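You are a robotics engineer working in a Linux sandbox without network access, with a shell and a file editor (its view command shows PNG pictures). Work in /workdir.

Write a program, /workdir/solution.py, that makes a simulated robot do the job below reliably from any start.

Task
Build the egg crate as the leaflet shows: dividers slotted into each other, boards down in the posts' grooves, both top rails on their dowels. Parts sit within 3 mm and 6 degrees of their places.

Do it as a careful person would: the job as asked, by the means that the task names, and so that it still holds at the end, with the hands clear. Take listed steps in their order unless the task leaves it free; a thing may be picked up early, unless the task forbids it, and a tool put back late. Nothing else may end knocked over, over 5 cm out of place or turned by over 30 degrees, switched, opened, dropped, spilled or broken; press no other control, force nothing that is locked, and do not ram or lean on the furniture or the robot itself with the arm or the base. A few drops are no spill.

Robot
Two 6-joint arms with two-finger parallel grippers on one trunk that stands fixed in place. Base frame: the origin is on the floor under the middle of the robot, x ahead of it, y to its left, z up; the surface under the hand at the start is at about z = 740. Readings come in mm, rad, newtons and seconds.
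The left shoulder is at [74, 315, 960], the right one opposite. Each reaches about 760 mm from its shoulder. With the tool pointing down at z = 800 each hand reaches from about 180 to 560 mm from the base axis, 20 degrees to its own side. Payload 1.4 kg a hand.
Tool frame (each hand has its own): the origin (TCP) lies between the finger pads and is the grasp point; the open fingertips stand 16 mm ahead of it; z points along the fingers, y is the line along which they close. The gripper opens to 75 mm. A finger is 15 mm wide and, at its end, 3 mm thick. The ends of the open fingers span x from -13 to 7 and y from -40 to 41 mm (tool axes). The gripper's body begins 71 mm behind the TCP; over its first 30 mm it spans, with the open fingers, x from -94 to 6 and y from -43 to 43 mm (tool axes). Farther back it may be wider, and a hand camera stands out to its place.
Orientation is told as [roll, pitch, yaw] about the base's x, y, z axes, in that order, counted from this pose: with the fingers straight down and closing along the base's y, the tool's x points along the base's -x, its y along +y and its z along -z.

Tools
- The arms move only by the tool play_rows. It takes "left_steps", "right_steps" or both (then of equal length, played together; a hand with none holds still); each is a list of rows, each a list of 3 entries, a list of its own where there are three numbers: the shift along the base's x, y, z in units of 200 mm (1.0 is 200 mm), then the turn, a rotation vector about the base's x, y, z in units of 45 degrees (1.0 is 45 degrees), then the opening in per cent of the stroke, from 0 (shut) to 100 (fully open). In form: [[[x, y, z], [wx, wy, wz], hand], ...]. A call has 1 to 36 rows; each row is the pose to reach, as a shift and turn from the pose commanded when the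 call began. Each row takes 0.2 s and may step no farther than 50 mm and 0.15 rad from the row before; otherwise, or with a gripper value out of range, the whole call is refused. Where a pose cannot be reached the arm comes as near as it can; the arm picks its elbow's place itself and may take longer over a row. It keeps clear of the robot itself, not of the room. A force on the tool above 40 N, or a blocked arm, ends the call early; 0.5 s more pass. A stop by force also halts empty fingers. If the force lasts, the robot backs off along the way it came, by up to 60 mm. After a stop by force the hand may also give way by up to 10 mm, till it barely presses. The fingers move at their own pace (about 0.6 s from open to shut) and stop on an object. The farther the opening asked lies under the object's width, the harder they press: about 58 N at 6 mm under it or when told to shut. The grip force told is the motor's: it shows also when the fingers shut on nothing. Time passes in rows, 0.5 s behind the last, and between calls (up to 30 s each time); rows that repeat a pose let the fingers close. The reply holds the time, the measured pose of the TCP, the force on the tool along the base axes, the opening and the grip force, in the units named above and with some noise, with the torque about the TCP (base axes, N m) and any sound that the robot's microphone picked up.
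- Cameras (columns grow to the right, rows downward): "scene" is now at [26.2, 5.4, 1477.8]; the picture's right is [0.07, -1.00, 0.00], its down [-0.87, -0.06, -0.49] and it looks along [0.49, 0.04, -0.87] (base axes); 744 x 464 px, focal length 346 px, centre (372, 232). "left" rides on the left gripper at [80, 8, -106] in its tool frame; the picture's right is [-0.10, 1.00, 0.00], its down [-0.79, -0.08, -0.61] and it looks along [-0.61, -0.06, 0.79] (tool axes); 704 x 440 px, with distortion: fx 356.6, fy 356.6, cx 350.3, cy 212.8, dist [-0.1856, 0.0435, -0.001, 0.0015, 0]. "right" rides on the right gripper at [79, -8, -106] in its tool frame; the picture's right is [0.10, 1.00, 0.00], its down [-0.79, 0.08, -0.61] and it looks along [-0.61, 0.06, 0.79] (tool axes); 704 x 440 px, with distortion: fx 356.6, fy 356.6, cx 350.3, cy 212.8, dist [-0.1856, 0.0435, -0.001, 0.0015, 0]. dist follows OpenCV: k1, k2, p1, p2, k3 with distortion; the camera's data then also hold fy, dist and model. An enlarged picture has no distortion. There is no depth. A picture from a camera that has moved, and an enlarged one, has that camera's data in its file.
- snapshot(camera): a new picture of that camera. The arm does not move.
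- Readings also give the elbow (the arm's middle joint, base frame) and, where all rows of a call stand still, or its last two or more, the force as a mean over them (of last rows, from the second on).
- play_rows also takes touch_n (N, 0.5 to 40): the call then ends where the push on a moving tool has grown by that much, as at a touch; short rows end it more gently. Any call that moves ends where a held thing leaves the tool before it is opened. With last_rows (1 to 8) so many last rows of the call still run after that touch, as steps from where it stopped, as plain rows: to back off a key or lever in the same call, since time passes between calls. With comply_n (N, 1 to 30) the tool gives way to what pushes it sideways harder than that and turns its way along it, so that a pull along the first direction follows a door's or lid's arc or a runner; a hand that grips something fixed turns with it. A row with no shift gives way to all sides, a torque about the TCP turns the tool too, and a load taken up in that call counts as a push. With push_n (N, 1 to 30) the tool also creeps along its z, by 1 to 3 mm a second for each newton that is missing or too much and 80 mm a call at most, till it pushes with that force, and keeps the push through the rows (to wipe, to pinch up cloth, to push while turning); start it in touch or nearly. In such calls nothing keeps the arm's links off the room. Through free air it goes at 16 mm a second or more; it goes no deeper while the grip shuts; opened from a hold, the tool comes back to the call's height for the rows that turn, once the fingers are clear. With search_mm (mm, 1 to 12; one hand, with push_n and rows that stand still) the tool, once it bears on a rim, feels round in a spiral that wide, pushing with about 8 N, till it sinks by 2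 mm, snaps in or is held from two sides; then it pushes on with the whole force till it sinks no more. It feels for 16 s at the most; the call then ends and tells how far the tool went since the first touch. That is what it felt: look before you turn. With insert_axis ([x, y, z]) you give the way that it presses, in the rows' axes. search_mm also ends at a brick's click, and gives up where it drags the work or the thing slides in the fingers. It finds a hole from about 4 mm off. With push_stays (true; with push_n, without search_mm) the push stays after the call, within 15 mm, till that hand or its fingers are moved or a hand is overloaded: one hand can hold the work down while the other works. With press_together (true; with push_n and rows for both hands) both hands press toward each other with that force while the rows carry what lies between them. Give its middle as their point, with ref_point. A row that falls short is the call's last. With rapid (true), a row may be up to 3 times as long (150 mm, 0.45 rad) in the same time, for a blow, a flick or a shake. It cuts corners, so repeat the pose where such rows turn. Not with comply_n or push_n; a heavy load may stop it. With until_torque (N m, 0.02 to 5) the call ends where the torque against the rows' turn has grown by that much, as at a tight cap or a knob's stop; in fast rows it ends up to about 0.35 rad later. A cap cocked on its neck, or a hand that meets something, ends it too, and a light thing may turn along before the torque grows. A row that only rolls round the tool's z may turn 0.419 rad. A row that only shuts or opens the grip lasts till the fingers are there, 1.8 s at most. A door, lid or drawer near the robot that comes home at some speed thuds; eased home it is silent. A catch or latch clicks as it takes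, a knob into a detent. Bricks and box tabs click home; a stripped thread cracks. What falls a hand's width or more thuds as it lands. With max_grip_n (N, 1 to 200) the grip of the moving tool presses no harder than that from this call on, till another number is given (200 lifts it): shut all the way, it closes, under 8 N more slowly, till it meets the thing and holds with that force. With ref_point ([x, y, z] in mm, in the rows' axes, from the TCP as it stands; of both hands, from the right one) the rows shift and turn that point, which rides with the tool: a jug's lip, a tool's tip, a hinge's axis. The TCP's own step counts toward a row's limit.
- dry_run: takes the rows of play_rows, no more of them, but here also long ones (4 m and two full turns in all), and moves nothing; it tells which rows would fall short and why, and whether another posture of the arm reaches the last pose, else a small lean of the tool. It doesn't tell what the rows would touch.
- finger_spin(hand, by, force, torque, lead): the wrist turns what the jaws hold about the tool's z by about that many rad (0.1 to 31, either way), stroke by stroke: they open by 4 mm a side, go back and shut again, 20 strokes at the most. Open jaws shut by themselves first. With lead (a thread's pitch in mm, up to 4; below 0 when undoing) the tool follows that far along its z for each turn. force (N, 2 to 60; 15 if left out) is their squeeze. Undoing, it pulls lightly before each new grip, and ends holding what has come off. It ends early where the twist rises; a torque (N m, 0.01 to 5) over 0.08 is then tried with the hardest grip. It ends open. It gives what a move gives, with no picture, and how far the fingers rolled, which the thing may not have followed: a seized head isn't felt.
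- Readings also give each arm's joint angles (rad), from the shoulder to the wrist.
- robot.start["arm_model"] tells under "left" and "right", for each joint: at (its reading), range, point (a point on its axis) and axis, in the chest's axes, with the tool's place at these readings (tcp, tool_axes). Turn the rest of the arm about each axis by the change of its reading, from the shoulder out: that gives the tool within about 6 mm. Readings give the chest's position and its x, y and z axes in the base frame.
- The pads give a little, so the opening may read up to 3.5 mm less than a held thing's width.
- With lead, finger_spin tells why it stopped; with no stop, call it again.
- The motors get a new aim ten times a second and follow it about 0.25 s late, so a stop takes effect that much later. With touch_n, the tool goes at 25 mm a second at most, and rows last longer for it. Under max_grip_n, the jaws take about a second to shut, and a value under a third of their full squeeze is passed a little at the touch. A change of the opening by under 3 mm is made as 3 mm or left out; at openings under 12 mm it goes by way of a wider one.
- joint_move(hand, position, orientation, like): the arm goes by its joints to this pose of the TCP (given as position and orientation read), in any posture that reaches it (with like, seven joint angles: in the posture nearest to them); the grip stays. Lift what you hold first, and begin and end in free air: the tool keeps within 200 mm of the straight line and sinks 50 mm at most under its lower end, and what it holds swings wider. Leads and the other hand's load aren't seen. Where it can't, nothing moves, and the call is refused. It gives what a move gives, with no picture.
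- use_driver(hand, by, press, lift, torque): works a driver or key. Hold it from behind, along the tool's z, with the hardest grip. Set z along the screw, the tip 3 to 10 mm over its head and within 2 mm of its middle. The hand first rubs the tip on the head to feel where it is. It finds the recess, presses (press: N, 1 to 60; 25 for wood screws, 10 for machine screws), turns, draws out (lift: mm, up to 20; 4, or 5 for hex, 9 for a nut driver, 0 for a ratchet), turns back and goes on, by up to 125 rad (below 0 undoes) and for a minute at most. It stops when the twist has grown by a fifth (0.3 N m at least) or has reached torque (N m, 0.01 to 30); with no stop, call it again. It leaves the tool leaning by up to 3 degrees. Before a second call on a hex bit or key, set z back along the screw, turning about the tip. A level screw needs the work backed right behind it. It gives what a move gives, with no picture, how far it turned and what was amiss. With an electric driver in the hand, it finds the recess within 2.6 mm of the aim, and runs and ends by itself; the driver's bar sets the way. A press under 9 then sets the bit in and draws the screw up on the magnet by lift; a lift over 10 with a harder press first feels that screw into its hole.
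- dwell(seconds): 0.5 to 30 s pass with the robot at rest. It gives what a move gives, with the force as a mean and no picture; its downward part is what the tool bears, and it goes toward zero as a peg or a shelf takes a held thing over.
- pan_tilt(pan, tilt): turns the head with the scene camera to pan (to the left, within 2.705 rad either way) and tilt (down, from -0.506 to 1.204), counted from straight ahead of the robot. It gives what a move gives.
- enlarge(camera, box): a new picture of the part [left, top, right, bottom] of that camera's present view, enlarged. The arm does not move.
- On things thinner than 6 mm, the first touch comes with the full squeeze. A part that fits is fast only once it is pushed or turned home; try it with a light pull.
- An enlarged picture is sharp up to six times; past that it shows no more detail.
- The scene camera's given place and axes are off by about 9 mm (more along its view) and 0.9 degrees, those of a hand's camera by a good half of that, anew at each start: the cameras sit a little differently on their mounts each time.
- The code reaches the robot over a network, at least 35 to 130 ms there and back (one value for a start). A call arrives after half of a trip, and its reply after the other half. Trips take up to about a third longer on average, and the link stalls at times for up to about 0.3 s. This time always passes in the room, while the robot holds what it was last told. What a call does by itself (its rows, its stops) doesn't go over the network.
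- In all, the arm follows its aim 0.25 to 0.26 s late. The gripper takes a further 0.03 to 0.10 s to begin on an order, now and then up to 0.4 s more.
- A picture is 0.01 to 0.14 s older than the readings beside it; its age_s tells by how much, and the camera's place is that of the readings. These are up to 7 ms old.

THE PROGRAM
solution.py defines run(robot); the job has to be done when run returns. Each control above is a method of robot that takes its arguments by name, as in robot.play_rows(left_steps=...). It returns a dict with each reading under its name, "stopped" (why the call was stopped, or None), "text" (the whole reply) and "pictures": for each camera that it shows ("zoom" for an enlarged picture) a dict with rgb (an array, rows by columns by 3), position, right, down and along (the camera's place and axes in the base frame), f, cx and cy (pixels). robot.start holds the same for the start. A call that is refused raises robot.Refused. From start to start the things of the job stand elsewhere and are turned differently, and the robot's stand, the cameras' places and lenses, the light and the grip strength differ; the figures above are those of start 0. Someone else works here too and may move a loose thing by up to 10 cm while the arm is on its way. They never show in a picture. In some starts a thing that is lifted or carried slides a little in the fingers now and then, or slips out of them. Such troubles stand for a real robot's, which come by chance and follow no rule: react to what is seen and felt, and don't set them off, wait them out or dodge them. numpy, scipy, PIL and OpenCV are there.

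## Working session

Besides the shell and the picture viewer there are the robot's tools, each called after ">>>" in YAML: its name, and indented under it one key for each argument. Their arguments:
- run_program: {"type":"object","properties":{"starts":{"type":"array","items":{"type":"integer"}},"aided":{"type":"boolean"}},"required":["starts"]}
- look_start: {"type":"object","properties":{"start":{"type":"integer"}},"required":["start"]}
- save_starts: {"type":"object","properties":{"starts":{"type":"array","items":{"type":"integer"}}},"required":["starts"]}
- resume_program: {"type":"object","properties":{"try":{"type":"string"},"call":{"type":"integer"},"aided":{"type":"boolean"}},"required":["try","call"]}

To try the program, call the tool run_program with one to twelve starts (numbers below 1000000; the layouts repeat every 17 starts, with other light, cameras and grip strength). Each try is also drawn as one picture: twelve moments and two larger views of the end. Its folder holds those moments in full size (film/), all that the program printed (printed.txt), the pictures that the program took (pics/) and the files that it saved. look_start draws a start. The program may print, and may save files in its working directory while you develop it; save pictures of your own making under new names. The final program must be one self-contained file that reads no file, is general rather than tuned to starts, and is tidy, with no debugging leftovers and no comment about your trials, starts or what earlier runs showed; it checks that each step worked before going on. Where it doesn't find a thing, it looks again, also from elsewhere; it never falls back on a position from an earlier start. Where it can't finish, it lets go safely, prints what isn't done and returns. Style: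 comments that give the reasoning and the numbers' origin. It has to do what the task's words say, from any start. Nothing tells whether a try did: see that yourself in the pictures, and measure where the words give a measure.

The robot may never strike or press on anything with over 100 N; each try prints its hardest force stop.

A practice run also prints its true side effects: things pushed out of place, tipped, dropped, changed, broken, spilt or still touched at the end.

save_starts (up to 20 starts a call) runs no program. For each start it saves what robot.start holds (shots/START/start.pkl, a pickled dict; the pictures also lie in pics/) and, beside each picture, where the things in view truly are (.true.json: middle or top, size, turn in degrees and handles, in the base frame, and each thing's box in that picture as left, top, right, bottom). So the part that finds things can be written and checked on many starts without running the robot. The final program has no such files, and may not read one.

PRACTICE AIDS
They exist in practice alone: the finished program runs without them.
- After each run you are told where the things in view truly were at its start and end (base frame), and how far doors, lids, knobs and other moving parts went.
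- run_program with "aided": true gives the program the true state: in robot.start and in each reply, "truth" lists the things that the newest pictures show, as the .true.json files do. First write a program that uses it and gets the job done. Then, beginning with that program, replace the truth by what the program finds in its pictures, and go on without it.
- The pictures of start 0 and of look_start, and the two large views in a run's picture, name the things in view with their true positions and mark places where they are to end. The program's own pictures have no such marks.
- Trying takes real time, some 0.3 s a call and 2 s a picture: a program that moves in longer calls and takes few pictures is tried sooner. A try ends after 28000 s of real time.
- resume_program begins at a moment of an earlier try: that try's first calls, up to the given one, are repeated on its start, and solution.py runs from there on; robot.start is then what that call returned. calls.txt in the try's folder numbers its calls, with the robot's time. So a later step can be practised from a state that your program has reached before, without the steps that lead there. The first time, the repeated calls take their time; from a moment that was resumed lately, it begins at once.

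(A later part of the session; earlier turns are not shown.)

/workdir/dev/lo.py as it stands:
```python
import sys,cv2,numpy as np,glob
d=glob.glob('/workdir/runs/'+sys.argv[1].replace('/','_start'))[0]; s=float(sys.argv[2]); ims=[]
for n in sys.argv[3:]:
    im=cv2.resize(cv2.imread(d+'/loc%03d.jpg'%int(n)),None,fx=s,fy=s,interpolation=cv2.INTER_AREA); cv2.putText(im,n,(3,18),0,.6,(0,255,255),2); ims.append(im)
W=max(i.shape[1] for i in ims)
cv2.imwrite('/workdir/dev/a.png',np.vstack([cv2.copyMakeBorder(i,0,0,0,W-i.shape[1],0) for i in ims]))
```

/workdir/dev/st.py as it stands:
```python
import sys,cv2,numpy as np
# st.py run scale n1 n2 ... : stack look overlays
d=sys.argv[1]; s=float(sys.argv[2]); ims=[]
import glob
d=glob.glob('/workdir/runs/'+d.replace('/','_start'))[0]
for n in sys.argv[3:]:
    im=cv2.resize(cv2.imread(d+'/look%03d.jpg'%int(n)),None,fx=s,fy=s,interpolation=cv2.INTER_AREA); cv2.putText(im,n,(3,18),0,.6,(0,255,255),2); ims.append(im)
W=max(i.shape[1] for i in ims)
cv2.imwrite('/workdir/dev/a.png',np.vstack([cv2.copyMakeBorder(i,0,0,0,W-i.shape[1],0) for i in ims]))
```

>>> run_program:
  starts: [63,64,65,66,67,68,69,70,71,72]
  aided: false

```text
start 63: the program ran to its end; ended at 853 s after 594 calls; force stops 0; side effects: none; picture: runs/028_start63/film.png
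truly, at the start (base frame, mm): egg crate floor middle [512.0, 48.0, 754.0], turned 159.0 degrees; corner post middle [642.0, 342.0, 790.0], turned -151.0 degrees; corner post middle [670.0, 291.0, 790.0], turned 119.0 degrees; long divider middle [343.0, 296.0, 773.0], turned -57.0 degrees; long side board middle [406.0, 338.0, 782.0], turned -57.0 degrees; end board middle [561.0, -184.0, 782.0], turned -78.0 degrees; top rail middle [289.0, -168.0, 747.0], turned -99.0 degrees; long divider middle [374.0, 317.0, 773.0], turned -57.0 degrees; long side board middle [438.0, 359.0, 782.0], turned -57.0 degrees; end board middle [598.0, -176.0, 782.0], turned -78.0 degrees; top rail middle [373.0, -227.0, 747.0], turned -99.0 degrees; cross divider middle [450.0, -209.0, 773.0], turned -78.0 degrees; cross divider middle [487.0, -201.0, 773.0], turned -78.0 degrees; cross divider middle [524.0, -192.0, 773.0], turned -78.0 degrees; short slotted stand middle [390.0, 328.0, 751.0], turned -57.0 degrees; long slotted stand middle [524.0, -192.0, 751.0], turned -78.0 degrees
truly, at the end (base frame, mm): egg crate floor middle [375.0, 29.0, 754.0], turned 150.0 degrees; corner post middle [587.0, 444.0, 790.0], turned -151.0 degrees; corner post middle [615.0, 393.0, 790.0], turned 119.0 degrees; corner post middle [642.0, 342.0, 790.0], turned -151.0 degrees; corner post middle [670.0, 291.0, 790.0], turned 119.0 degrees; long divider middle [361.0, 6.0, 783.0], turned 149.0 degrees; long side board middle [413.0, 348.0, 782.0], turned -57.0 degrees; end board middle [561.0, -184.0, 782.0], turned -78.0 degrees; top rail middle [289.0, -168.0, 747.0], turned -99.0 degrees; long divider middle [388.0, 316.0, 764.0], turned -53.0 degrees; long side board middle [443.0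, 365.0, 782.0], turned -56.0 degrees; end board middle [598.0, -176.0, 782.0], turned -78.0 degrees; top rail middle [373.0, -227.0, 747.0], turned -99.0 degrees; cross divider middle [450.0, -209.0, 773.0], turned -78.0 degrees; cross divider middle [487.0, -201.0, 773.0], turned -78.0 degrees; cross divider middle [524.0, -192.0, 773.0], turned -78.0 degrees
Trouble: a part has slipped out of the fingers
Trouble: the long divider is not where it was
Trouble: the long divider is not where it was
Trouble: the long divider is not where it was
Trouble: the long divider is not where it was
Trouble: the long divider is not where it was
Trouble: the long divider is not where it was
Trouble: the long divider is not where it was
Trouble: the long divider is not where it was
Trouble: the long divider is not where it was
Trouble: the long divider is not where it was
Trouble: the long divider is not where it was
Trouble: the long divider is not where it was
Trouble: the long divider is not where it was
Not built in: 1 long divider, 3 cross divider, 4 post, 2 side board, 2 end board, 2 top rail

start 64: the program ran to its end; ended at 2594 s after 1944 calls; force stops 0; side effects: none; picture: runs/028_start64/film.png
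truly, at the start (base frame, mm): egg crate floor middle [467.0, 25.0, 754.0], turned 94.0 degrees; corner post middle [632.0, 420.0, 790.0], turned 170.0 degrees; corner post middle [622.0, 363.0, 790.0], turned 80.0 degrees; corner post middle [612.0, 306.0, 790.0], turned 170.0 degrees; corner post middle [602.0, 249.0, 790.0], turned 80.0 degrees; long divider middle [313.0, 351.0, 773.0], turned -109.0 degrees; long side board middle [385.0, 327.0, 782.0], turned -109.0 degrees; end board middle [538.0, -217.0, 782.0], turned -83.0 degrees; top rail middle [373.0, -225.0, 747.0], turned -89.0 degrees; long divider middle [349.0, 339.0, 773.0], turned -109.0 degrees; long side board middle [421.0, 315.0, 782.0], turned -109.0 degrees; end board middle [576.0, -212.0, 782.0], turned -83.0 degrees; top rail middle [700.0, -180.0, 747.0], turned 72.0 degrees; cross divider middle [425.0, -231.0, 773.0], turned -83.0 degrees; cross divider middle [463.0, -226.0, 773.0], turned -83.0 degrees; cross divider middle [501.0, -221.0, 773.0], turned -83.0 degrees
truly, at the end (base frame, mm): egg crate floor middle [414.0, 23.0, 754.0], turned 133.0 degrees; corner post middle [632.0, 420.0, 790.0], turned 170.0 degrees; corner post middle [622.0, 363.0, 790.0], turned 80.0 degrees; corner post middle [612.0, 306.0, 790.0], turned 170.0 degrees; corner post middle [602.0, 249.0, 790.0], turned 80.0 degrees; long divider middle [434.0, 40.0, 783.0], turned 133.0 degrees; long side board middle [515.0, -378.0, 838.0], turned -123.0 degrees; end board middle [538.0, -217.0, 782.0], turned -83.0 degrees; top rail middle [416.0, -413.0, 747.0], turned 135.0 degrees; long divider middle [365.0, 349.0, 772.0], turned -140.0 degrees; long side board middle [412.0, 294.0, 782.0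], turned -139.0 degrees; end board middle [576.0, -212.0, 782.0], turned -83.0 degrees; top rail middle [700.0, -180.0, 747.0], turned 72.0 degrees; cross divider middle [425.0, -231.0, 773.0], turned -83.0 degrees; cross divider middle [463.0, -226.0, 773.0], turned -83.0 degrees; cross divider middle [501.0, -221.0, 773.0], turned -83.0 degrees
Trouble: a part has slipped out of the fingers
Trouble: no long divider is in reach
Trouble: the long divider is not where it was
Trouble: the long divider is not where it was
Trouble: the long divider is not where it was
Trouble: the long divider is not where it was
Trouble: the long divider is not where it was
Trouble: the long divider is not where it was
Trouble: the long divider is not where it was
Trouble: the long divider is not where it was
Trouble: the long divider does not go in
Trouble: the long divider is not where it was
Trouble: the long divider does not go in
Trouble: the long divider is not where it was
Not built in: 1 long divider, 3 cross divider, 4 post, 2 side board, 2 end board, 2 top rail

start 65: the program ran to its end; ended at 1834 s after 1620 calls; force stops 0; side effects: none; picture: runs/028_start65/film.png
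truly, at the start (base frame, mm): egg crate floor middle [475.0, 48.0, 754.0], turned 32.0 degrees; corner post middle [561.0, 463.0, 790.0], turned -172.0 degrees; corner post middle [569.0, 406.0, 790.0], turned 98.0 degrees; corner post middle [584.0, 291.0, 790.0], turned 98.0 degrees; long divider middle [277.0, 377.0, 773.0], turned -71.0 degrees; long side board middle [348.0, 402.0, 782.0], turned -71.0 degrees; end board middle [611.0, -201.0, 782.0], turned -85.0 degrees; top rail middle [256.0, -200.0, 747.0], turned 88.0 degrees; long divider middle [312.0, 389.0, 773.0], turned -71.0 degrees; long side board middle [384.0, 415.0, 782.0], turned -71.0 degrees; end board middle [648.0, -198.0, 782.0], turned -85.0 degrees; top rail middle [412.0, -323.0, 747.0], turned 99.0 degrees; cross divider middle [497.0, -211.0, 773.0], turned -85.0 degrees; cross divider middle [535.0, -208.0, 773.0], turned -85.0 degrees; cross divider middle [573.0, -205.0, 773.0], turned -85.0 degrees; short slotted stand middle [330.0, 396.0, 751.0], turned -71.0 degrees
truly, at the end (base frame, mm): egg crate floor middle [393.0, 6.0, 754.0], turned -47.0 degrees; corner post middle [378.0, 137.0, 792.0], turned -137.0 degrees; corner post middle [522.0, -17.0, 792.0], turned 135.0 degrees; corner post middle [263.0, 29.0, 792.0], turned -47.0 degrees; corner post middle [406.0, -125.0, 792.0], turned 43.0 degrees; long divider middle [412.0, 23.0, 783.0], turned -47.0 degrees; long side board middle [450.0, 60.0, 792.0], turned -47.0 degrees; end board middle [465.0, -72.0, 792.0], turned -137.0 degrees; top rail middle [465.0, -71.0, 835.0], turned 43.0 degrees; long divider middle [374.0, -12.0, 783.0], turned -47.0 degrees; long side board middle [334.0, -47.0, 792.0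], turned -47.0 degrees; end board middle [320.0, 83.0, 792.0], turned -137.0 degrees; top rail middle [321.0, 83.0, 835.0], turned -137.0 degrees; cross divider middle [357.0, 43.0, 783.0], turned -137.0 degrees; cross divider middle [392.0, 6.0, 783.0], turned -137.0 degrees; cross divider middle [428.0, -33.0, 783.0], turned -137.0 degrees
Trouble: a part has slipped out of the fingers
Trouble: a part has slipped out of the fingers
The right arm stopped: stopped in row 6 (right hand): the held thing left the tool; the commanded pose is now the measured one
Trouble: a part has slipped out of the fingers
The crate is built.

start 66: the program ran to its end; ended at 1507 s after 1373 calls; force stops 0; side effects: none; picture: runs/028_start66/film.png
truly, at the start (base frame, mm): egg crate floor middle [304.0, 22.0, 754.0], turned 0.0 degrees; corner post middle [534.0, 347.0, 790.0], turned -163.0 degrees; corner post middle [551.0, 291.0, 790.0], turned 107.0 degrees; corner post middle [568.0, 236.0, 790.0], turned -163.0 degrees; corner post middle [585.0, 180.0, 790.0], turned 107.0 degrees; long divider middle [263.0, 298.0, 773.0], turned -84.0 degrees; long side board middle [339.0, 306.0, 782.0], turned -84.0 degrees; end board middle [514.0, -250.0, 782.0], turned -114.0 degrees; top rail middle [201.0, -326.0, 747.0], turned 88.0 degrees; long divider middle [301.0, 302.0, 773.0], turned -84.0 degrees; long side board middle [377.0, 309.0, 782.0], turned -84.0 degrees; end board middle [548.0, -265.0, 782.0], turned -114.0 degrees; top rail middle [312.0, -320.0, 747.0], turned 90.0 degrees; cross divider middle [409.0, -204.0, 773.0], turned -114.0 degrees; cross divider middle [444.0, -219.0, 773.0], turned -114.0 degrees; cross divider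 middle [479.0, -234.0, 773.0], turned -114.0 degrees
truly, at the end (base frame, mm): egg crate floor middle [345.0, 24.0, 754.0], turned 0.0 degrees; corner post middle [240.0, -55.0, 792.0], turned 0.0 degrees; corner post middle [240.0, 103.0, 792.0], turned -90.0 degrees; corner post middle [451.0, 103.0, 792.0], turned 179.0 degrees; corner post middle [450.0, -55.0, 792.0], turned 91.0 degrees; long divider middle [346.0, -2.0, 783.0], turned 0.0 degrees; long side board middle [345.0, 103.0, 792.0], turned 0.0 degrees; end board middle [240.0, 23.0, 792.0], turned -90.0 degrees; top rail middle [450.0, 24.0, 835.0], turned -90.0 degrees; long divider middle [346.0, 50.0, 783.0], turned 0.0 degrees; long side board middle [344.0, -55.0, 792.0], turned 0.0 degrees; end board middle [450.0, 23.0, 792.0], turned -90.0 degrees; top rail middle [240.0, 24.0, 835.0], turned -90.0 degrees; cross divider middle [346.0, 24.0, 783.0], turned -90.0 degrees; cross divider middle [294.0, 24.0, 783.0], turned -90.0 degrees; cross divider middle [398.0, 24.0, 783.0], turned -90.0 degrees
Trouble: a part has slipped out of the fingers
Trouble: a part has slipped out of the fingers
The crate is built.

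start 67: the program ran to its end; ended at 1238 s after 1022 calls; force stops 0; side effects: none; picture: runs/028_start67/film.png
truly, at the start (base frame, mm): egg crate floor middle [531.0, 50.0, 754.0], turned 138.0 degrees; corner post middle [652.0, 444.0, 790.0], turned 157.0 degrees; corner post middle [630.0, 390.0, 790.0], turned 67.0 degrees; corner post middle [607.0, 337.0, 790.0], turned 157.0 degrees; corner post middle [585.0, 283.0, 790.0], turned 67.0 degrees; long divider middle [314.0, 386.0, 773.0], turned -105.0 degrees; long side board middle [388.0, 366.0, 782.0], turned -105.0 degrees; end board middle [572.0, -247.0, 782.0], turned -106.0 degrees; top rail middle [285.0, -231.0, 747.0], turned -95.0 degrees; long divider middle [351.0, 376.0, 773.0], turned -105.0 degrees; long side board middle [425.0, 357.0, 782.0], turned -105.0 degrees; end board middle [609.0, -257.0, 782.0], turned -106.0 degrees; top rail middle [362.0, -296.0, 747.0], turned -104.0 degrees; cross divider middle [462.0, -216.0, 773.0], turned -106.0 degrees; cross divider middle [499.0, -226.0, 773.0], turned -106.0 degrees; cross divider middle [535.0, -236.0, 773.0], turned -106.0 degrees
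truly, at the end (base frame, mm): egg crate floor middle [409.0, 15.0, 754.0], turned 135.0 degrees; corner post middle [391.0, 145.0, 793.0], turned -135.0 degrees; corner post middle [427.0, -115.0, 793.0], turned 45.0 degrees; corner post middle [539.0, -4.0, 793.0], turned 135.0 degrees; corner post middle [687.0, 151.0, 752.0], turned -168.0 degrees; long divider middle [428.0, 34.0, 783.0], turned 135.0 degrees; long side board middle [388.0, 366.0, 782.0], turned -105.0 degrees; end board middle [571.0, -247.0, 782.0], turned -106.0 degrees; top rail middle [285.0, -231.0, 747.0], turned -95.0 degrees; long divider middle [391.0, -3.0, 783.0], turned -45.0 degrees; long side board middle [425.0, 357.0, 782.0], turned -105.0 degrees; end board middle [608.0, -257.0, 782.0], turned -106.0 degrees; top rail middle [362.0, -296.0, 747.0], turned -104.0 degrees; cross divider middle [409.0, 15.0, 783.0], turned -135.0 degrees; cross divider middle [446.0, -22.0, 783.0], turned -136.0 degrees; cross divider middle [372.0, 52.0, 783.0], turned -135.0 degrees
The left arm stopped: stopped in row 6 (left hand): the held thing left the tool; the commanded pose is now the measured one
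Trouble: a part has slipped out of the fingers
Trouble: a part has slipped out of the fingers
Trouble: no post is in reach
Trouble: no post is in reach
Trouble: no post is in reach
Trouble: no post is in reach
Trouble: no post is in reach
Trouble: no post is in reach
Trouble: no post is in reach
Trouble: no post is in reach
Trouble: no post is in reach
Trouble: no post is in reach
Trouble: no post is in reach
Trouble: no post is in reach
Not built in: 1 post, 2 side board, 2 end board, 2 top rail

start 68: the program ran to its end; ended at 1849 s after 1613 calls; force stops 0; side effects: none; picture: runs/028_start68/film.png
truly, at the start (base frame, mm): egg crate floor middle [575.0, 7.0, 754.0], turned -137.0 degrees; corner post middle [679.0, 398.0, 790.0], turned 162.0 degrees; corner post middle [660.0, 343.0, 790.0], turned 72.0 degrees; corner post middle [642.0, 288.0, 790.0], turned 162.0 degrees; corner post middle [624.0, 233.0, 790.0], turned 72.0 degrees; long divider middle [355.0, 359.0, 773.0], turned -113.0 degrees; long side board middle [425.0, 330.0, 782.0], turned -113.0 degrees; end board middle [550.0, -244.0, 782.0], turned -81.0 degrees; top rail middle [376.0, -256.0, 747.0], turned -87.0 degrees; long divider middle [390.0, 345.0, 773.0], turned -113.0 degrees; long side board middle [460.0, 315.0, 782.0], turned -113.0 degrees; end board middle [587.0, -238.0, 782.0], turned -81.0 degrees; top rail middle [347.0, 20.0, 747.0], turned -68.0 degrees; cross divider middle [437.0, -262.0, 773.0], turned -81.0 degrees; cross divider middle [475.0, -256.0, 773.0], turned -81.0 degrees; cross divider middle [512.0, -250.0, 773.0], turned -81.0 degrees
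truly, at the end (base frame, mm): egg crate floor middle [461.0, 3.0, 754.0], turned 136.0 degrees; corner post middle [591.0, -14.0, 792.0], turned 135.0 degrees; corner post middle [480.0, -127.0, 792.0], turned 46.0 degrees; corner post middle [441.0, 133.0, 792.0], turned -134.0 degrees; corner post middle [330.0, 20.0, 792.0], turned -44.0 degrees; long divider middle [442.0, -15.0, 783.0], turned 136.0 degrees; long side board middle [405.0, -53.0, 792.0], turned 136.0 degrees; end board middle [385.0, 77.0, 792.0], turned -134.0 degrees; top rail middle [385.0, 76.0, 835.0], turned 46.0 degrees; long divider middle [478.0, 22.0, 783.0], turned 136.0 degrees; long side board middle [516.0, 60.0, 792.0], turned 136.0 degrees; end board middle [535.0, -70.0, 792.0], turned 46.0 degrees; top rail middle [536.0, -70.0, 835.0], turned -134.0 degrees; cross divider middle [461.0, 3.0, 783.0], turned 46.0 degrees; cross divider middle [423.0, 40.0, 783.0], turned 46.0 degrees; cross divider middle [497.0, -33.0, 783.0], turned 46.0 degrees
Trouble: a part has slipped out of the fingers
Trouble: a part has slipped out of the fingers
The crate is built.

start 69: the program ran to its end; ended at 1037 s after 768 calls; force stops 0; side effects: none; picture: runs/028_start69/film.png
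truly, at the start (base frame, mm): egg crate floor middle [464.0, 64.0, 754.0], turned -176.0 degrees; corner post middle [661.0, 331.0, 790.0], turned -179.0 degrees; corner post middle [662.0, 273.0, 790.0], turned 91.0 degrees; corner post middle [663.0, 216.0, 790.0], turned -179.0 degrees; corner post middle [664.0, 158.0, 790.0], turned 91.0 degrees; long divider middle [340.0, 406.0, 773.0], turned -99.0 degrees; long side board middle [415.0, 394.0, 782.0], turned -99.0 degrees; end board middle [568.0, -164.0, 782.0], turned -100.0 degrees; top rail middle [275.0, -157.0, 747.0], turned -90.0 degrees; long divider middle [378.0, 400.0, 773.0], turned -99.0 degrees; long side board middle [453.0, 388.0, 782.0], turned -99.0 degrees; end board middle [606.0, -170.0, 782.0], turned -100.0 degrees; top rail middle [343.0, -205.0, 747.0], turned -76.0 degrees; cross divider middle [456.0, -143.0, 773.0], turned -100.0 degrees; cross divider middle [494.0, -150.0, 773.0], turned -100.0 degrees; cross divider middle [531.0, -157.0, 773.0], turned -100.0 degrees
truly, at the end (base frame, mm): egg crate floor middle [420.0, 93.0, 754.0], turned 149.0 degrees; corner post middle [660.0, 332.0, 790.0], turned 179.0 degrees; corner post middle [659.0, 274.0, 790.0], turned 89.0 degrees; corner post middle [708.0, 241.0, 762.0], turned 75.0 degrees; corner post middle [658.0, 158.0, 790.0], turned 89.0 degrees; long divider middle [407.0, 70.0, 783.0], turned 149.0 degrees; long side board middle [415.0, 394.0, 782.0], turned -99.0 degrees; end board middle [567.0, -163.0, 782.0], turned -100.0 degrees; top rail middle [275.0, -157.0, 747.0], turned -90.0 degrees; long divider middle [434.0, 115.0, 783.0], turned 149.0 degrees; long side board middle [453.0, 388.0, 782.0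], turned -99.0 degrees; end board middle [605.0, -170.0, 782.0], turned -100.0 degrees; top rail middle [343.0, -205.0, 747.0], turned -76.0 degrees; cross divider middle [375.0, 119.0, 783.0], turned -121.0 degrees; cross divider middle [420.0, 92.0, 783.0], turned -121.0 degrees; cross divider middle [464.0, 66.0, 783.0], turned -121.0 degrees
Trouble: a part has slipped out of the fingers
Trouble: no post is in reach
Trouble: no post is in reach
Trouble: no post is in reach
Trouble: no post is in reach
Trouble: no post is in reach
Trouble: no post is in reach
Trouble: no post is in reach
Trouble: no post is in reach
Trouble: no post is in reach
Trouble: no post is in reach
Trouble: no post is in reach
Trouble: no post is in reach
Trouble: no post is in reach
Not built in: 4 post, 2 side board, 2 end board, 2 top rail

start 70: the program ran to its end; ended at 3500 s after 2286 calls; force stops 0; side effects: crate rail0 on the floor; picture: runs/028_start70/film.png
truly, at the start (base frame, mm): egg crate floor middle [577.0, 64.0, 754.0], turned 3.0 degrees; corner post middle [661.0, 496.0, 790.0], turned 167.0 degrees; corner post middle [648.0, 440.0, 790.0], turned 77.0 degrees; corner post middle [635.0, 383.0, 790.0], turned 167.0 degrees; corner post middle [622.0, 326.0, 790.0], turned 77.0 degrees; long divider middle [395.0, 266.0, 773.0], turned -52.0 degrees; long side board middle [455.0, 313.0, 782.0], turned -52.0 degrees; end board middle [524.0, -189.0, 782.0], turned -57.0 degrees; top rail middle [360.0, 76.0, 747.0], turned 69.0 degrees; long divider middle [425.0, 290.0, 773.0], turned -52.0 degrees; long side board middle [485.0, 336.0, 782.0], turned -52.0 degrees; end board middle [556.0, -168.0, 782.0], turned -57.0 degrees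; top rail middle [339.0, -225.0, 747.0], turned 86.0 degrees; cross divider middle [428.0, -250.0, 773.0], turned -57.0 degrees; cross divider middle [460.0, -230.0, 773.0], turned -57.0 degrees; cross divider middle [492.0, -209.0, 773.0], turned -57.0 degrees
truly, at the end (base frame, mm): egg crate floor middle [454.0, 45.0, 754.0], turned -14.0 degrees; corner post middle [575.0, 96.0, 792.0], turned 166.0 degrees; corner post middle [536.0, -58.0, 792.0], turned 76.0 degrees; corner post middle [371.0, 147.0, 792.0], turned -103.0 degrees; corner post middle [332.0, -6.0, 792.0], turned -14.0 degrees; long divider middle [565.0, 575.0, 774.0], turned -47.0 degrees; long side board middle [473.0, 122.0, 792.0], turned -14.0 degrees; end board middle [351.0, 70.0, 792.0], turned 76.0 degrees; long divider middle [446.0, 20.0, 783.0], turned -14.0 degrees; long side board middle [435.0, -32.0, 792.0], turned -14.0 degrees; end board middle [556.0, 20.0, 792.0], turned -104.0 degrees; top rail middle [582.0, -32.0, 747.0], turned 76.0 degrees; cross divider middle [544.0, 559.0, 771.0], turned 37.0 degrees; cross divider middle [513.0, 593.0, 767.0], turned 50.0 degrees; cross divider middle [579.0, 521.0, 775.0], turned 37.0 degrees
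Trouble: a part has slipped out of the fingers
Trouble: a part has slipped out of the fingers
Trouble: the long divider is not where it was
Trouble: the cross divider could not be found
Trouble: the cross divider could not be found
Trouble: the top rail could not be found
Trouble: the top rail could not be found
Trouble: the cross divider could not be found
Trouble: the long divider does not go in
Trouble: the long divider is not where it was
Trouble: the top rail is not where it was
Trouble: the cross divider is not where it was
Trouble: there is no room to lay the cross divider aside
Trouble: there is no room to lay the cross divider aside
Not built in: 1 long divider, 3 cross divider, 2 top rail

start 71: the program ran to its end; ended at 1596 s after 1400 calls; force stops 0; side effects: none; picture: runs/028_start71/film.png
truly, at the start (base frame, mm): egg crate floor middle [529.0, 49.0, 754.0], turned -85.0 degrees; corner post middle [609.0, 375.0, 790.0], turned 101.0 degrees; corner post middle [620.0, 319.0, 790.0], turned -169.0 degrees; corner post middle [632.0, 262.0, 790.0], turned 101.0 degrees; long divider middle [352.0, 315.0, 773.0], turned -67.0 degrees; long side board middle [422.0, 344.0, 782.0], turned -67.0 degrees; end board middle [544.0, -259.0, 782.0], turned -72.0 degrees; top rail middle [303.0, -23.0, 747.0], turned 79.0 degrees; long divider middle [387.0, 329.0, 773.0], turned -67.0 degrees; long side board middle [457.0, 358.0, 782.0], turned -67.0 degrees; end board middle [580.0, -247.0, 782.0], turned -72.0 degrees; top rail middle [329.0, -240.0, 747.0], turned -89.0 degrees; cross divider middle [435.0, -293.0, 773.0], turned -72.0 degrees; cross divider middle [471.0, -282.0, 773.0], turned -72.0 degrees; cross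 divider middle [507.0, -270.0, 773.0], turned -72.0 degrees; short slotted stand middle [405.0, 337.0, 751.0], turned -67.0 degrees
truly, at the end (base frame, mm): egg crate floor middle [422.0, 17.0, 754.0], turned -46.0 degrees; corner post middle [552.0, -5.0, 792.0], turned 133.0 degrees; corner post middle [292.0, 38.0, 792.0], turned -46.0 degrees; corner post middle [407.0, 147.0, 792.0], turned -136.0 degrees; corner post middle [437.0, -114.0, 792.0], turned 44.0 degrees; long divider middle [442.0, 34.0, 783.0], turned -46.0 degrees; long side board middle [479.0, 72.0, 792.0], turned -46.0 degrees; end board middle [494.0, -59.0, 792.0], turned 44.0 degrees; top rail middle [349.0, 92.0, 835.0], turned 44.0 degrees; long divider middle [404.0, -2.0, 783.0], turned -46.0 degrees; long side board middle [365.0, -38.0, 792.0], turned -46.0 degrees; end board middle [349.0, 92.0, 792.0], turned 44.0 degrees; top rail middle [494.0, -59.0, 835.0], turned -136.0 degrees; cross divider middle [423.0, 16.0, 783.0], turned 44.0 degrees; cross divider middle [458.0, -21.0, 783.0], turned 44.0 degrees; cross divider middle [386.0, 54.0, 783.0], turned 44.0 degrees
Trouble: the top rail is not where it was
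Trouble: a part has slipped out of the fingers
Trouble: a part has slipped out of the fingers
The crate is built.

start 72: the program ran to its end; ended at 1078 s after 778 calls; force stops 0; side effects: none; picture: runs/028_start72/film.png
truly, at the start (base frame, mm): egg crate floor middle [451.0, -65.0, 754.0], turned 9.0 degrees; corner post middle [530.0, 286.0, 790.0], turned -150.0 degrees; corner post middle [559.0, 236.0, 790.0], turned 120.0 degrees; corner post middle [588.0, 185.0, 790.0], turned -150.0 degrees; corner post middle [617.0, 135.0, 790.0], turned 120.0 degrees; long divider middle [295.0, 298.0, 773.0], turned -87.0 degrees; long side board middle [371.0, 301.0, 782.0], turned -87.0 degrees; end board middle [498.0, -374.0, 782.0], turned -115.0 degrees; top rail middle [231.0, -287.0, 747.0], turned -102.0 degrees; long divider middle [333.0, 300.0, 773.0], turned -87.0 degrees; long side board middle [409.0, 303.0, 782.0], turned -87.0 degrees; end board middle [533.0, -390.0, 782.0], turned -115.0 degrees; top rail middle [307.0, -321.0, 747.0], turned -94.0 degrees; cross divider middle [395.0, -327.0, 773.0], turned -115.0 degrees; cross divider middle [429.0, -343.0, 773.0], turned -115.0 degrees; cross divider middle [464.0, -358.0, 773.0], turned -115.0 degrees
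truly, at the end (base frame, mm): egg crate floor middle [390.0, 1.0, 754.0], turned -44.0 degrees; corner post middle [530.0, 286.0, 790.0], turned -150.0 degrees; corner post middle [559.0, 236.0, 790.0], turned 120.0 degrees; corner post middle [588.0, 185.0, 790.0], turned -150.0 degrees; corner post middle [617.0, 135.0, 790.0], turned 120.0 degrees; long divider middle [372.0, -18.0, 783.0], turned -44.0 degrees; long side board middle [371.0, 301.0, 782.0], turned -87.0 degrees; end board middle [498.0, -372.0, 782.0], turned -116.0 degrees; top rail middle [231.0, -287.0, 747.0], turned -102.0 degrees; long divider middle [409.0, 19.0, 783.0], turned -44.0 degrees; long side board middle [409.0, 303.0, 782.0], turned -87.0 degrees; end board middle [532.0, -389.0, 782.0], turned -116.0 degrees; top rail middle [305.0, -321.0, 747.0], turned -95.0 degrees; cross divider middle [390.0, 1.0, 783.0], turned -134.0 degrees; cross divider middle [369.0, -277.0, 742.0], turned -114.0 degrees; cross divider middle [470.0, -344.0, 773.0], turned -117.0 degrees
Trouble: a part has slipped out of the fingers
Trouble: no cross divider is in reach
Trouble: the cross divider is not where it was
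Trouble: no cross divider is in reach
Trouble: the cross divider is not where it was
Trouble: no cross divider is in reach
Trouble: the cross divider is not where it was
Trouble: the cross divider is not where it was
Trouble: the cross divider is not where it was
Trouble: no cross divider is in reach
Trouble: no cross divider is in reach
Trouble: no cross divider is in reach
Trouble: no cross divider is in reach
Trouble: no cross divider is in reach
Not built in: 2 cross divider, 4 post, 2 side board, 2 end board, 2 top rail
```

```bash
cd /workdir; export OMP_NUM_THREADS=1; python3 dev/ev.py 028/63 | grep -v "seat .* OK" | cut -c1-200 | sed -n '5,40p'; python3 dev/lo.py 028/63 0.8 2 4
```

```text
  !56 dragged [395.0 38.6 -30.1] goal [400.0 40.0 -30.0] |L
64 pick long divider: 3.1 w4 d22 cost 0.3 |I
  !85 INDUCED DROP long divider [356.9 252.9 799.2]
  !88 insert RAISED Halt a part has slipped out of the fingers
  !88 recover 
  !89 lose long divider |L
  !96 take_stock  (#23 low 0.44)
  !99 look RAISED Changed the short stand is not where it was (#24 low 0.44)
  !100 look RAISED Changed the short stand is not where it was
  !104 find_fallen long divider
  !105 locate#1 3s long divider score 0.74 [369.4 257.9 762.9] up [-0.9 -9.9 -0.6]
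  !106 locate#2 7s long divider score 1.71 [371.7 255.7 763.9] up [-2.2 -9.8 -0.0] (#29 low 0.52)
  !109 locate#3 8s long divider score 1.71 [372.4 256.6 763.3] up [-2.1 -9.8 0.1]
  !109 seat long divider NO not entered
  !109 found long divider [372.4 256.7 762.6] up [-2.0 -9.8 0.1] on None
112 pick long divider: {long divider [.4 1.3 -.2 1.3 -.6 -4.6]} {long divider [.1 -5.8 .8 -2.7 -.7 -5.4]} (#33 low 0.43) <6p 12.33> {hand [.7 1.6 -1.5 -.3 .2 -.2]} {long divider [.2 -1.5 0 -1.5 .1 0]}
  !147 grip RAISED Changed the long divider is not where it was
  !147 recover 
  !154 take_stock long divider {long divider [3.6 11.2 1.1 1.0 4.8 3.5]} {long divider [-.2 -1.4 -1.0 2.1 .3 2.2]} (#36 low 0.39)
  !157 look RAISED Changed the short stand is not where it was
  !162 lose long divider
  !162 find_fallen long divider
  !163 locate#4 4s long divider score 0.91 [375.7 250.5 759.3] up [-0.7 -8.2 5.7]
  !164 locate#5 9s long divider score 1.96 [378.8 249.6 760.6] up [-1.9 -9.8 -0.1] (#42 low 0.42)
  !167 locate#6 7s long divider score 2.04 [378.1 249.2 761.8] up [-1.8 -9.8 -0.1]
  !167 seat long divider NO not entered
  !167 found long divider [378.3 249.2 761.1] up [-1.9 -9.8 0.1] on None
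170 pick long divider: {floor [-9.4 -20.3 .2 0 0 .6]} {short stand [.3 6.2 0 0 0 -.3]} (#44 low 0.54) {long divider [1.2 .2 -2.5 .5 -1.8 .2]} (#45 low 0.51) {hand [1.5 -5.4 .8 -1.3 -.2 2.0]} {floor [-
  !207 hand_over long divider {hand [.2 -1.5 -.1 .4 -.2 -.4]} {short stand [-1.0 -2.5 0 0 0 1.2]} {short stand [-4.4 2.1 -1.3 0 -.1 1.6]} {short stand [-2.5 3.7 -1.9 -1.7 -.4 1.1]} 3.1 w4 d22 cost 0.3
  !232 turned long divider [0.0 0.0 0.0 0.0 0.0 180.0] {short stand [6.2 -2.4 .4 -.2 .1 .7]} |I #56[.2 -.4 26.0 0 .1 -.3] #57[.7 2.5 14.8 .7 -.1 0] v #58[-.4 -.3 4.3 -.4 .2 0] #59[0 .5 4.3 -.2 .1 0] v
276 pick long divider: {long divider [11.3 .7 -.5 -1.1 .2 2.4]} (#64 low 0.28)
  !281 look RAISED Changed the long divider is not where it was
  !281 recover 
  !287 take_stock long divider (#66 low 0.43)
  !290 look RAISED Changed the short stand is not where it was {short stand [1.6 -.3 0 0 .1 -5.0]} (#67 low 0.39)
  !291 look RAISED Changed the short stand is not where it was {short stand [2.9 -5.9 -.1 0 0 -.2]}
```

View /workdir/dev/a.png

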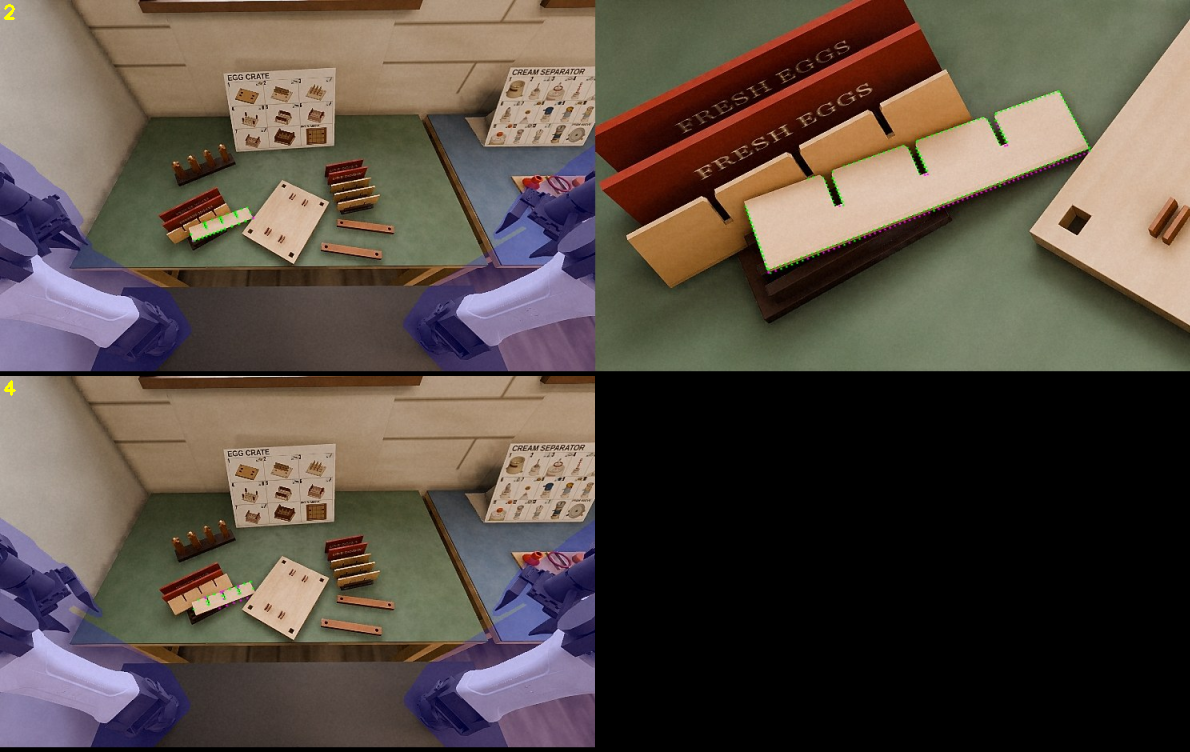

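```bash
cd /workdir; export OMP_NUM_THREADS=1; python3 dev/ev.py 028/63 276 380 | grep -v "seat .* OK" | cut -c1-220 | sed -n '7,32p'; grep -n "def doubt" -A24 src/10_geometry.py; cat src/35_finding.py | sed -n '85,147p'; python3 dev/st.py 028/63 0.8 23 64 66
```

```text
  !290 look RAISED Changed the short stand is not where it was {short stand [1.6 -.3 0 0 .1 -5.0]} (#67 low 0.39)
  !291 look RAISED Changed the short stand is not where it was {short stand [2.9 -5.9 -.1 0 0 -.2]}
  !295 inspect {short stand [-.1 -3.1 0 0 0 0]} {short stand [-1.9 6.7 0 0 0 1.8]} {short stand [.3 -.7 1.8 0 0 -.7]}
304 pick long divider: {long divider [1.9 .2 0 -4.0 0 .1]} {long divider [9.0 2.4 -.1 -22.0 -.8 .6]} (#75 low 0.29)
  !309 look RAISED Changed the long divider is not where it was
  !309 recover 
  !315 take_stock long divider (#77 low 0.42)
  !318 look RAISED Changed the short stand is not where it was (#78 low 0.39)
  !319 look RAISED Changed the short stand is not where it was {short stand [.2 -6.4 -.1 0 0 .4]}
  !323 inspect {short stand [-.1 -2.2 0 0 0 0]}
332 pick long divider: {long divider [8.8 1.5 -.5 -18.4 -.2 -3.0]} (#86 low 0.32)
  !337 look RAISED Changed the long divider is not where it was
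  !337 recover 
  !343 take_stock long divider {short stand [-.8 .3 0 0 0 .9]} (#88 low 0.41)
  !346 look RAISED Changed the short stand is not where it was (#89 low 0.39)
  !347 look RAISED Changed the short stand is not where it was
  !351 inspect {short stand [-.1 -2.1 0 0 0 -.1]}
360 pick long divider: {long divider [11.3 -2.6 -.4 -17.1 -.8 -.3]} (#97 low 0.32)
  !365 look RAISED Changed the long divider is not where it was
  !365 recover 
  !371 take_stock long divider {short stand [-.9 -.1 0 0 0 1.0]} (#99 low 0.41)
  !374 look RAISED Changed the short stand is not where it was {short stand [.7 5.0 .1 0 0 -1.8]} (#100 low 0.42)
  !375 look RAISED Changed the short stand is not where it was
  !379 inspect
94:def doubt(shift, turn_deg, about=np.eye(4)):
95-    """The covariance of a pose, from its standard deviations in a frame that rides on it."""
96-    return carrying(about) @ np.diag(spread(shift, turn_deg) ** 2) @ carrying(about).T
97-
98-
99-def sliding(shift, turn_deg, lie=np.eye(4)):
100-    """The covariance of a thing that can only slide and turn on the table, where it lies like this pose."""
101-    return doubt((shift, shift, 0.01), (0.001, 0.001, turn_deg), pose(R=lie[:3, :3].T))
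102-
103-
104-# ----------------------------------------------------------------------------
105-# Shapes: edges for the cameras, boxes for hiding and for collisions
106-# ----------------------------------------------------------------------------
107-class Shape:
108-    """Each edge is (start, end, normal of one face, normal of the other, round)."""
109-
110-    def __init__(self):
111-        self.edges, self.boxes = [], np.zeros((0, 2, 3))
112-        self._samples = None
113-
114-    def solid(self, lo, hi):
115-        self.boxes = np.concatenate([self.boxes, [[np.minimum(lo, hi), np.maximum(lo, hi)]]])
116-        return self
117-
118-    def prism(self, outline, axis, lo, hi, hole=False, smooth=False, rims=(0, 1), sides=True):
        base = flat(*thing.world[:2, 3], 0)
        taken = {}
        probes = []
        for part in family:
            if part.kind.colour:
                for (x, y, z), weight in colour_probes(part.kind, inv(base) @ part.world):
                    z = 4 * round(z / 4)
                    if z not in taken:
                        points = grid_points(z).reshape(-1, 3)
                        taken[z] = hidden(self.view.camera.world[:3, 3], points, known).reshape(self.top.shape)
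                    chart = np.where(taken[z], np.float32(0.25), self.level(part.kind.colour, z))
                    probes.append((x, y, weight * np.pad(chart, 40)))
        yaws = np.arange(0, 360, 5) * DEG
        scores = np.zeros((len(yaws), *self.top.shape), np.float32)
        for score, yaw in zip(scores, yaws):
            for x, y, chart in probes:
                i = 40 + round((x * np.cos(yaw) - y * np.sin(yaw)) / CELL)
                j = 40 + round((x * np.sin(yaw) + y * np.cos(yaw)) / CELL)
                score += chart[i:i + len(GRID_X), j:j + len(GRID_Y)]
        scores *= self.top
        found = []
        for _ in range(count):
            k, i, j = np.unravel_index(scores.argmax(), scores.shape)
            found.append((flat(GRID_X[i], GRID_Y[j], 0, yaws[k]) @ inv(base) @ thing.world, scores[k, i, j]))
            same = np.abs(wrap(yaws - yaws[k], np.pi)) < 17 * DEG
            scores[same, max(i - 4, 0):i + 5, max(j - 4, 0):j + 5] = 0
        return found


def colour_probes(kind, T):
    """Points that show a part's colour (weights that sum to 1) and points just beside it that don't."""
    size, middle = np.where(kind.size, kind.size, 8), kind.middle[:3, 3]
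    up = np.abs(T[2, :3]).argmax()
    steps = [midpoints(extent, int(np.clip(extent / 22, 1, 7))) for extent in size]
    # Only the upper part of an upright board shows behind its neighbour.
    depths = [7, 22, 37] if kind is POST and up == 2 else [min(7, size[up] / 2)]
    steps[up] = np.sign(T[2, up]) * (size[up] / 2 - np.array(depths))
    inner = np.stack(np.meshgrid(*steps), -1).reshape(-1, 3)
    outer = []
    for axis in range(3):
        if axis != up and size[axis] > 20:
            for side in (-1, 1):
                beside = list(steps)
                beside[axis] = [side * (size[axis] / 2 + 12)]
                outer.append(np.stack(np.meshgrid(*beside), -1).reshape(-1, 3))
    return ([(p, 1 / len(inner)) for p in apply(T, inner + middle)]
            + [(p, -0.8 / len(outer) / len(edge)) for edge in outer for p in apply(T, edge + middle)])


def search(survey, thing, family, known, rng, count=4):
    """Puts a thing, with its family, where it fits the pictures best. Tells whether enough of its edges show."""
    results = []
    for proposal, score in survey.proposals(thing, family, known, count):
        if results and score < 0.6 * results[0][3]:
            break
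        thing.local = proposal
        loose = sliding(7, 3.5, proposal)
        hunt([survey.view], family, known + family, thing, loose, rng, tries=600)
        marks, _ = fit([survey.view], family, known + family, {thing: loose}, widths=(2, 1))
        results.append((merit(marks, thing), support(marks, thing)[1], thing.local, score))
    _, share, thing.local, _ = max(results, key=lambda result: result[0])
    # A rail's few edges fit many things; most of a rack's are dark on dark.
    return share > (0.7 if thing.kind is RAIL else 0.42)
```

View /workdir/dev/a.png

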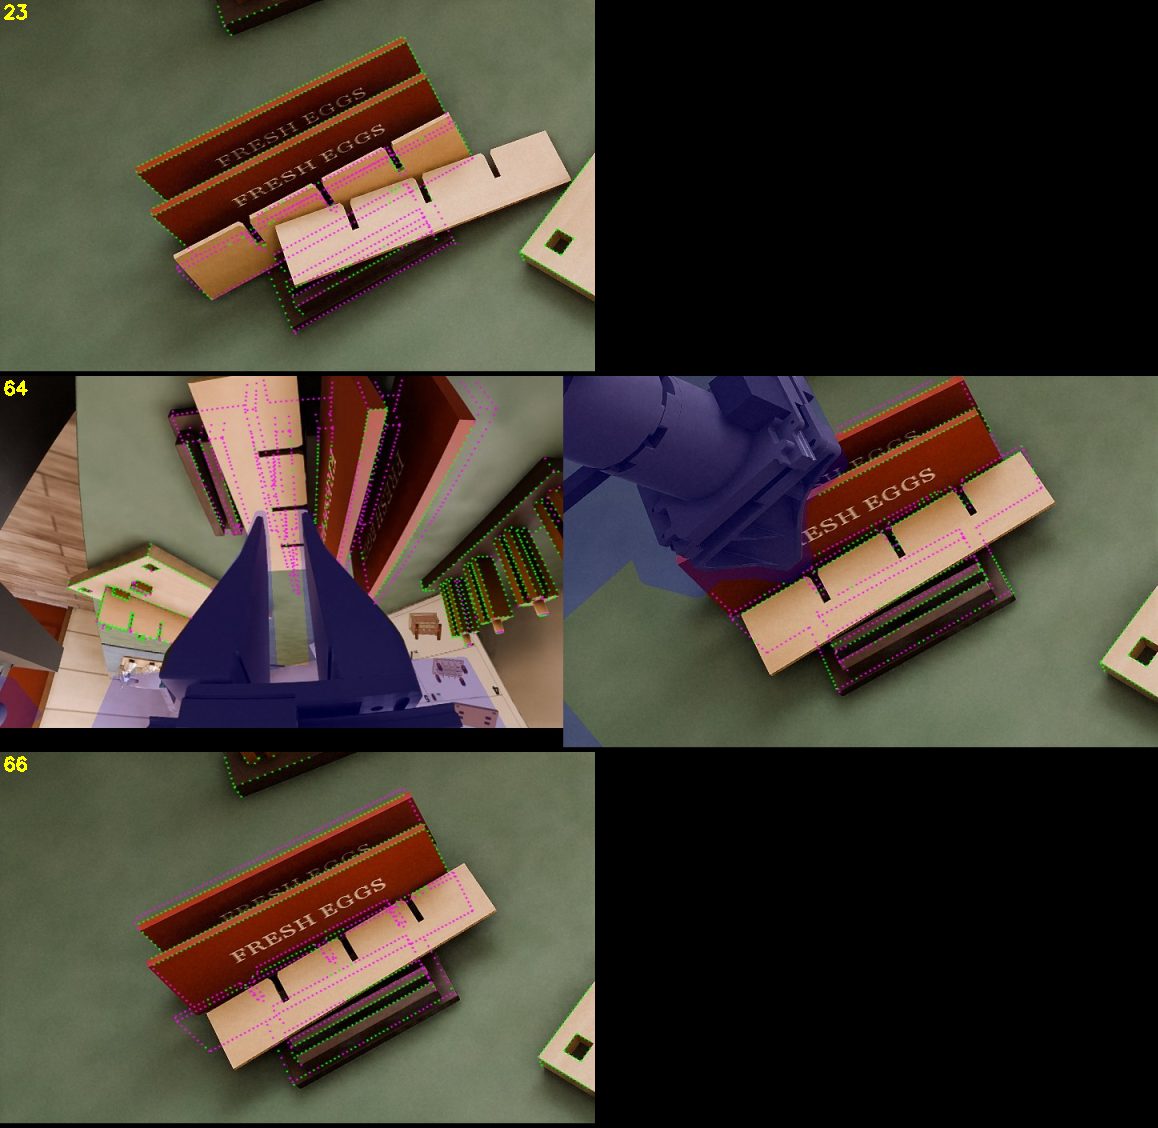

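```bash
cd /workdir; export OMP_NUM_THREADS=1; python3 dev/ev.py 028/72 | grep -v "seat \|inspect\|recover\|take_stock\|lose \|find_fallen" | cut -c1-190 | grep -A26 INDUCED; python3 dev/ev.py 028/64 | grep -v "seat \|inspect\|recover\|take_stock\|lose \|find_fallen\|locate" | cut -c1-170 | grep -A22 INDUCED | head -30
```

```text
  !297 INDUCED DROP cross divider [419.7 -306.4 844.5]
  !300 insert RAISED Halt a part has slipped out of the fingers
  !316 locate#1 5s cross divider score 1.47 [361.1 -299.7 750.3] up [0.4 9.4 -3.5]
  !317 locate#2 5s cross divider score 2.93 [358.9 -299.4 755.9] up [0.1 8.7 5.0] {long stand [.1 -6.3 0 0 0 -.1]}
  !320 locate#3 6s cross divider score 2.61 [360.0 -300.7 753.3] up [0.1 8.8 4.7]
  !320 turned cross divider [0.0 -0.0 50.0 0.0 180.0 0.0]
  !320 found cross divider [359.8 -300.4 753.8] up [-0.0 8.8 -4.8] on None
  !329 advance RAISED Halt no cross divider is in reach
  !342 slide floor 
351 pick cross divider: <6p 5.74> <8p 5.99>
  !382 grip RAISED Changed the cross divider is not where it was
  !397 locate#4 4s cross divider score 1.45 [361.6 -300.8 744.9] up [0.1 9.9 -1.5]
  !398 locate#5 5s cross divider score 3.07 [359.3 -299.9 753.3] up [0.3 8.7 -4.9]
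  !402 locate#6 6s cross divider score 2.69 [359.3 -299.9 753.2] up [0.1 8.9 -4.6]
  !402 found cross divider [359.0 -300.0 753.5] up [0.0 8.8 -4.7] on None
  !411 advance RAISED Halt no cross divider is in reach
  !424 slide floor 
433 pick cross divider: <6p 5.28> <8p 5.19>
  !466 grip RAISED Changed the cross divider is not where it was
  !481 locate#7 4s cross divider score 1.45 [358.1 -299.3 754.4] up [0.4 8.7 -5.0]
  !482 locate#8 5s cross divider score 3.09 [358.6 -299.7 754.3] up [0.0 8.7 -4.9]
  !485 locate#9 4s cross divider score 2.73 [359.3 -300.1 752.9] up [0.1 8.8 -4.7]
  !485 found cross divider [359.0 -300.0 753.5] up [-0.0 8.8 -4.7] on None
  !494 advance RAISED Halt no cross divider is in reach
  !507 slide floor 
516 pick cross divider: <6p 5.52> <8p 5.29>
  !549 grip RAISED Changed the cross divider is not where it was
  !179 INDUCED DROP long divider [328.0 332.4 834.0]
  !182 insert RAISED Halt a part has slipped out of the fingers
  !193 look RAISED Changed the short stand is not where it was (#42 low 0.42)
  !194 look RAISED Changed the short stand is not where it was
  !203 found long divider [349.6 326.7 780.9] up [-0.7 -7.8 6.2] on short stand
  !212 slide short stand  22.8 w21 d11 cost 0.8
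  !226 drag left short stand [353.1 326.5 -109.0] 12 (#54 low 0.51) {hand [2.2 0 .1 .2 -.4 -.3]} (#55 low 0.52) {short stand [-.2 -.5 0 0 0 .3]} (#56 low 0.46)
  !235 dragged [360.8 330.4 -139.5] goal [353.4 326.7 -139.2] |L
  !240 advance RAISED Halt no long divider is in reach
  !256 turned long divider [0.0 -0.0 50.0 0.0 180.0 0.0]
  !256 found long divider [366.1 352.2 797.1] up [-4.0 -2.5 -8.8] on None
  !256 slide floor 
265 pick long divider:
  !279 grip RAISED Changed the long divider is not where it was
  !301 turned long divider [0.0 0.0 50.0 180.0 0.0 0.0]
  !301 found long divider [367.0 344.3 820.9] up [-5.7 0.6 8.2] on None
310 pick long divider:
  !322 grip RAISED Changed the long divider is not where it was
  !344 found long divider [378.5 353.5 827.5] up [-7.2 0.6 6.9] on None
353 pick long divider: {hand [0 0 .1 0 0 0]} {long divider [2.3 -.1 .4 0 -2.1 .3]}
  !367 grip RAISED Changed the long divider is not where it was
  !389 turned long divider [-0.0 -0.0 50.0 180.0 0.0 0.0]
  !389 found long divider [381.2 356.0 826.1] up [-7.1 -0.7 -7.0] on None
```

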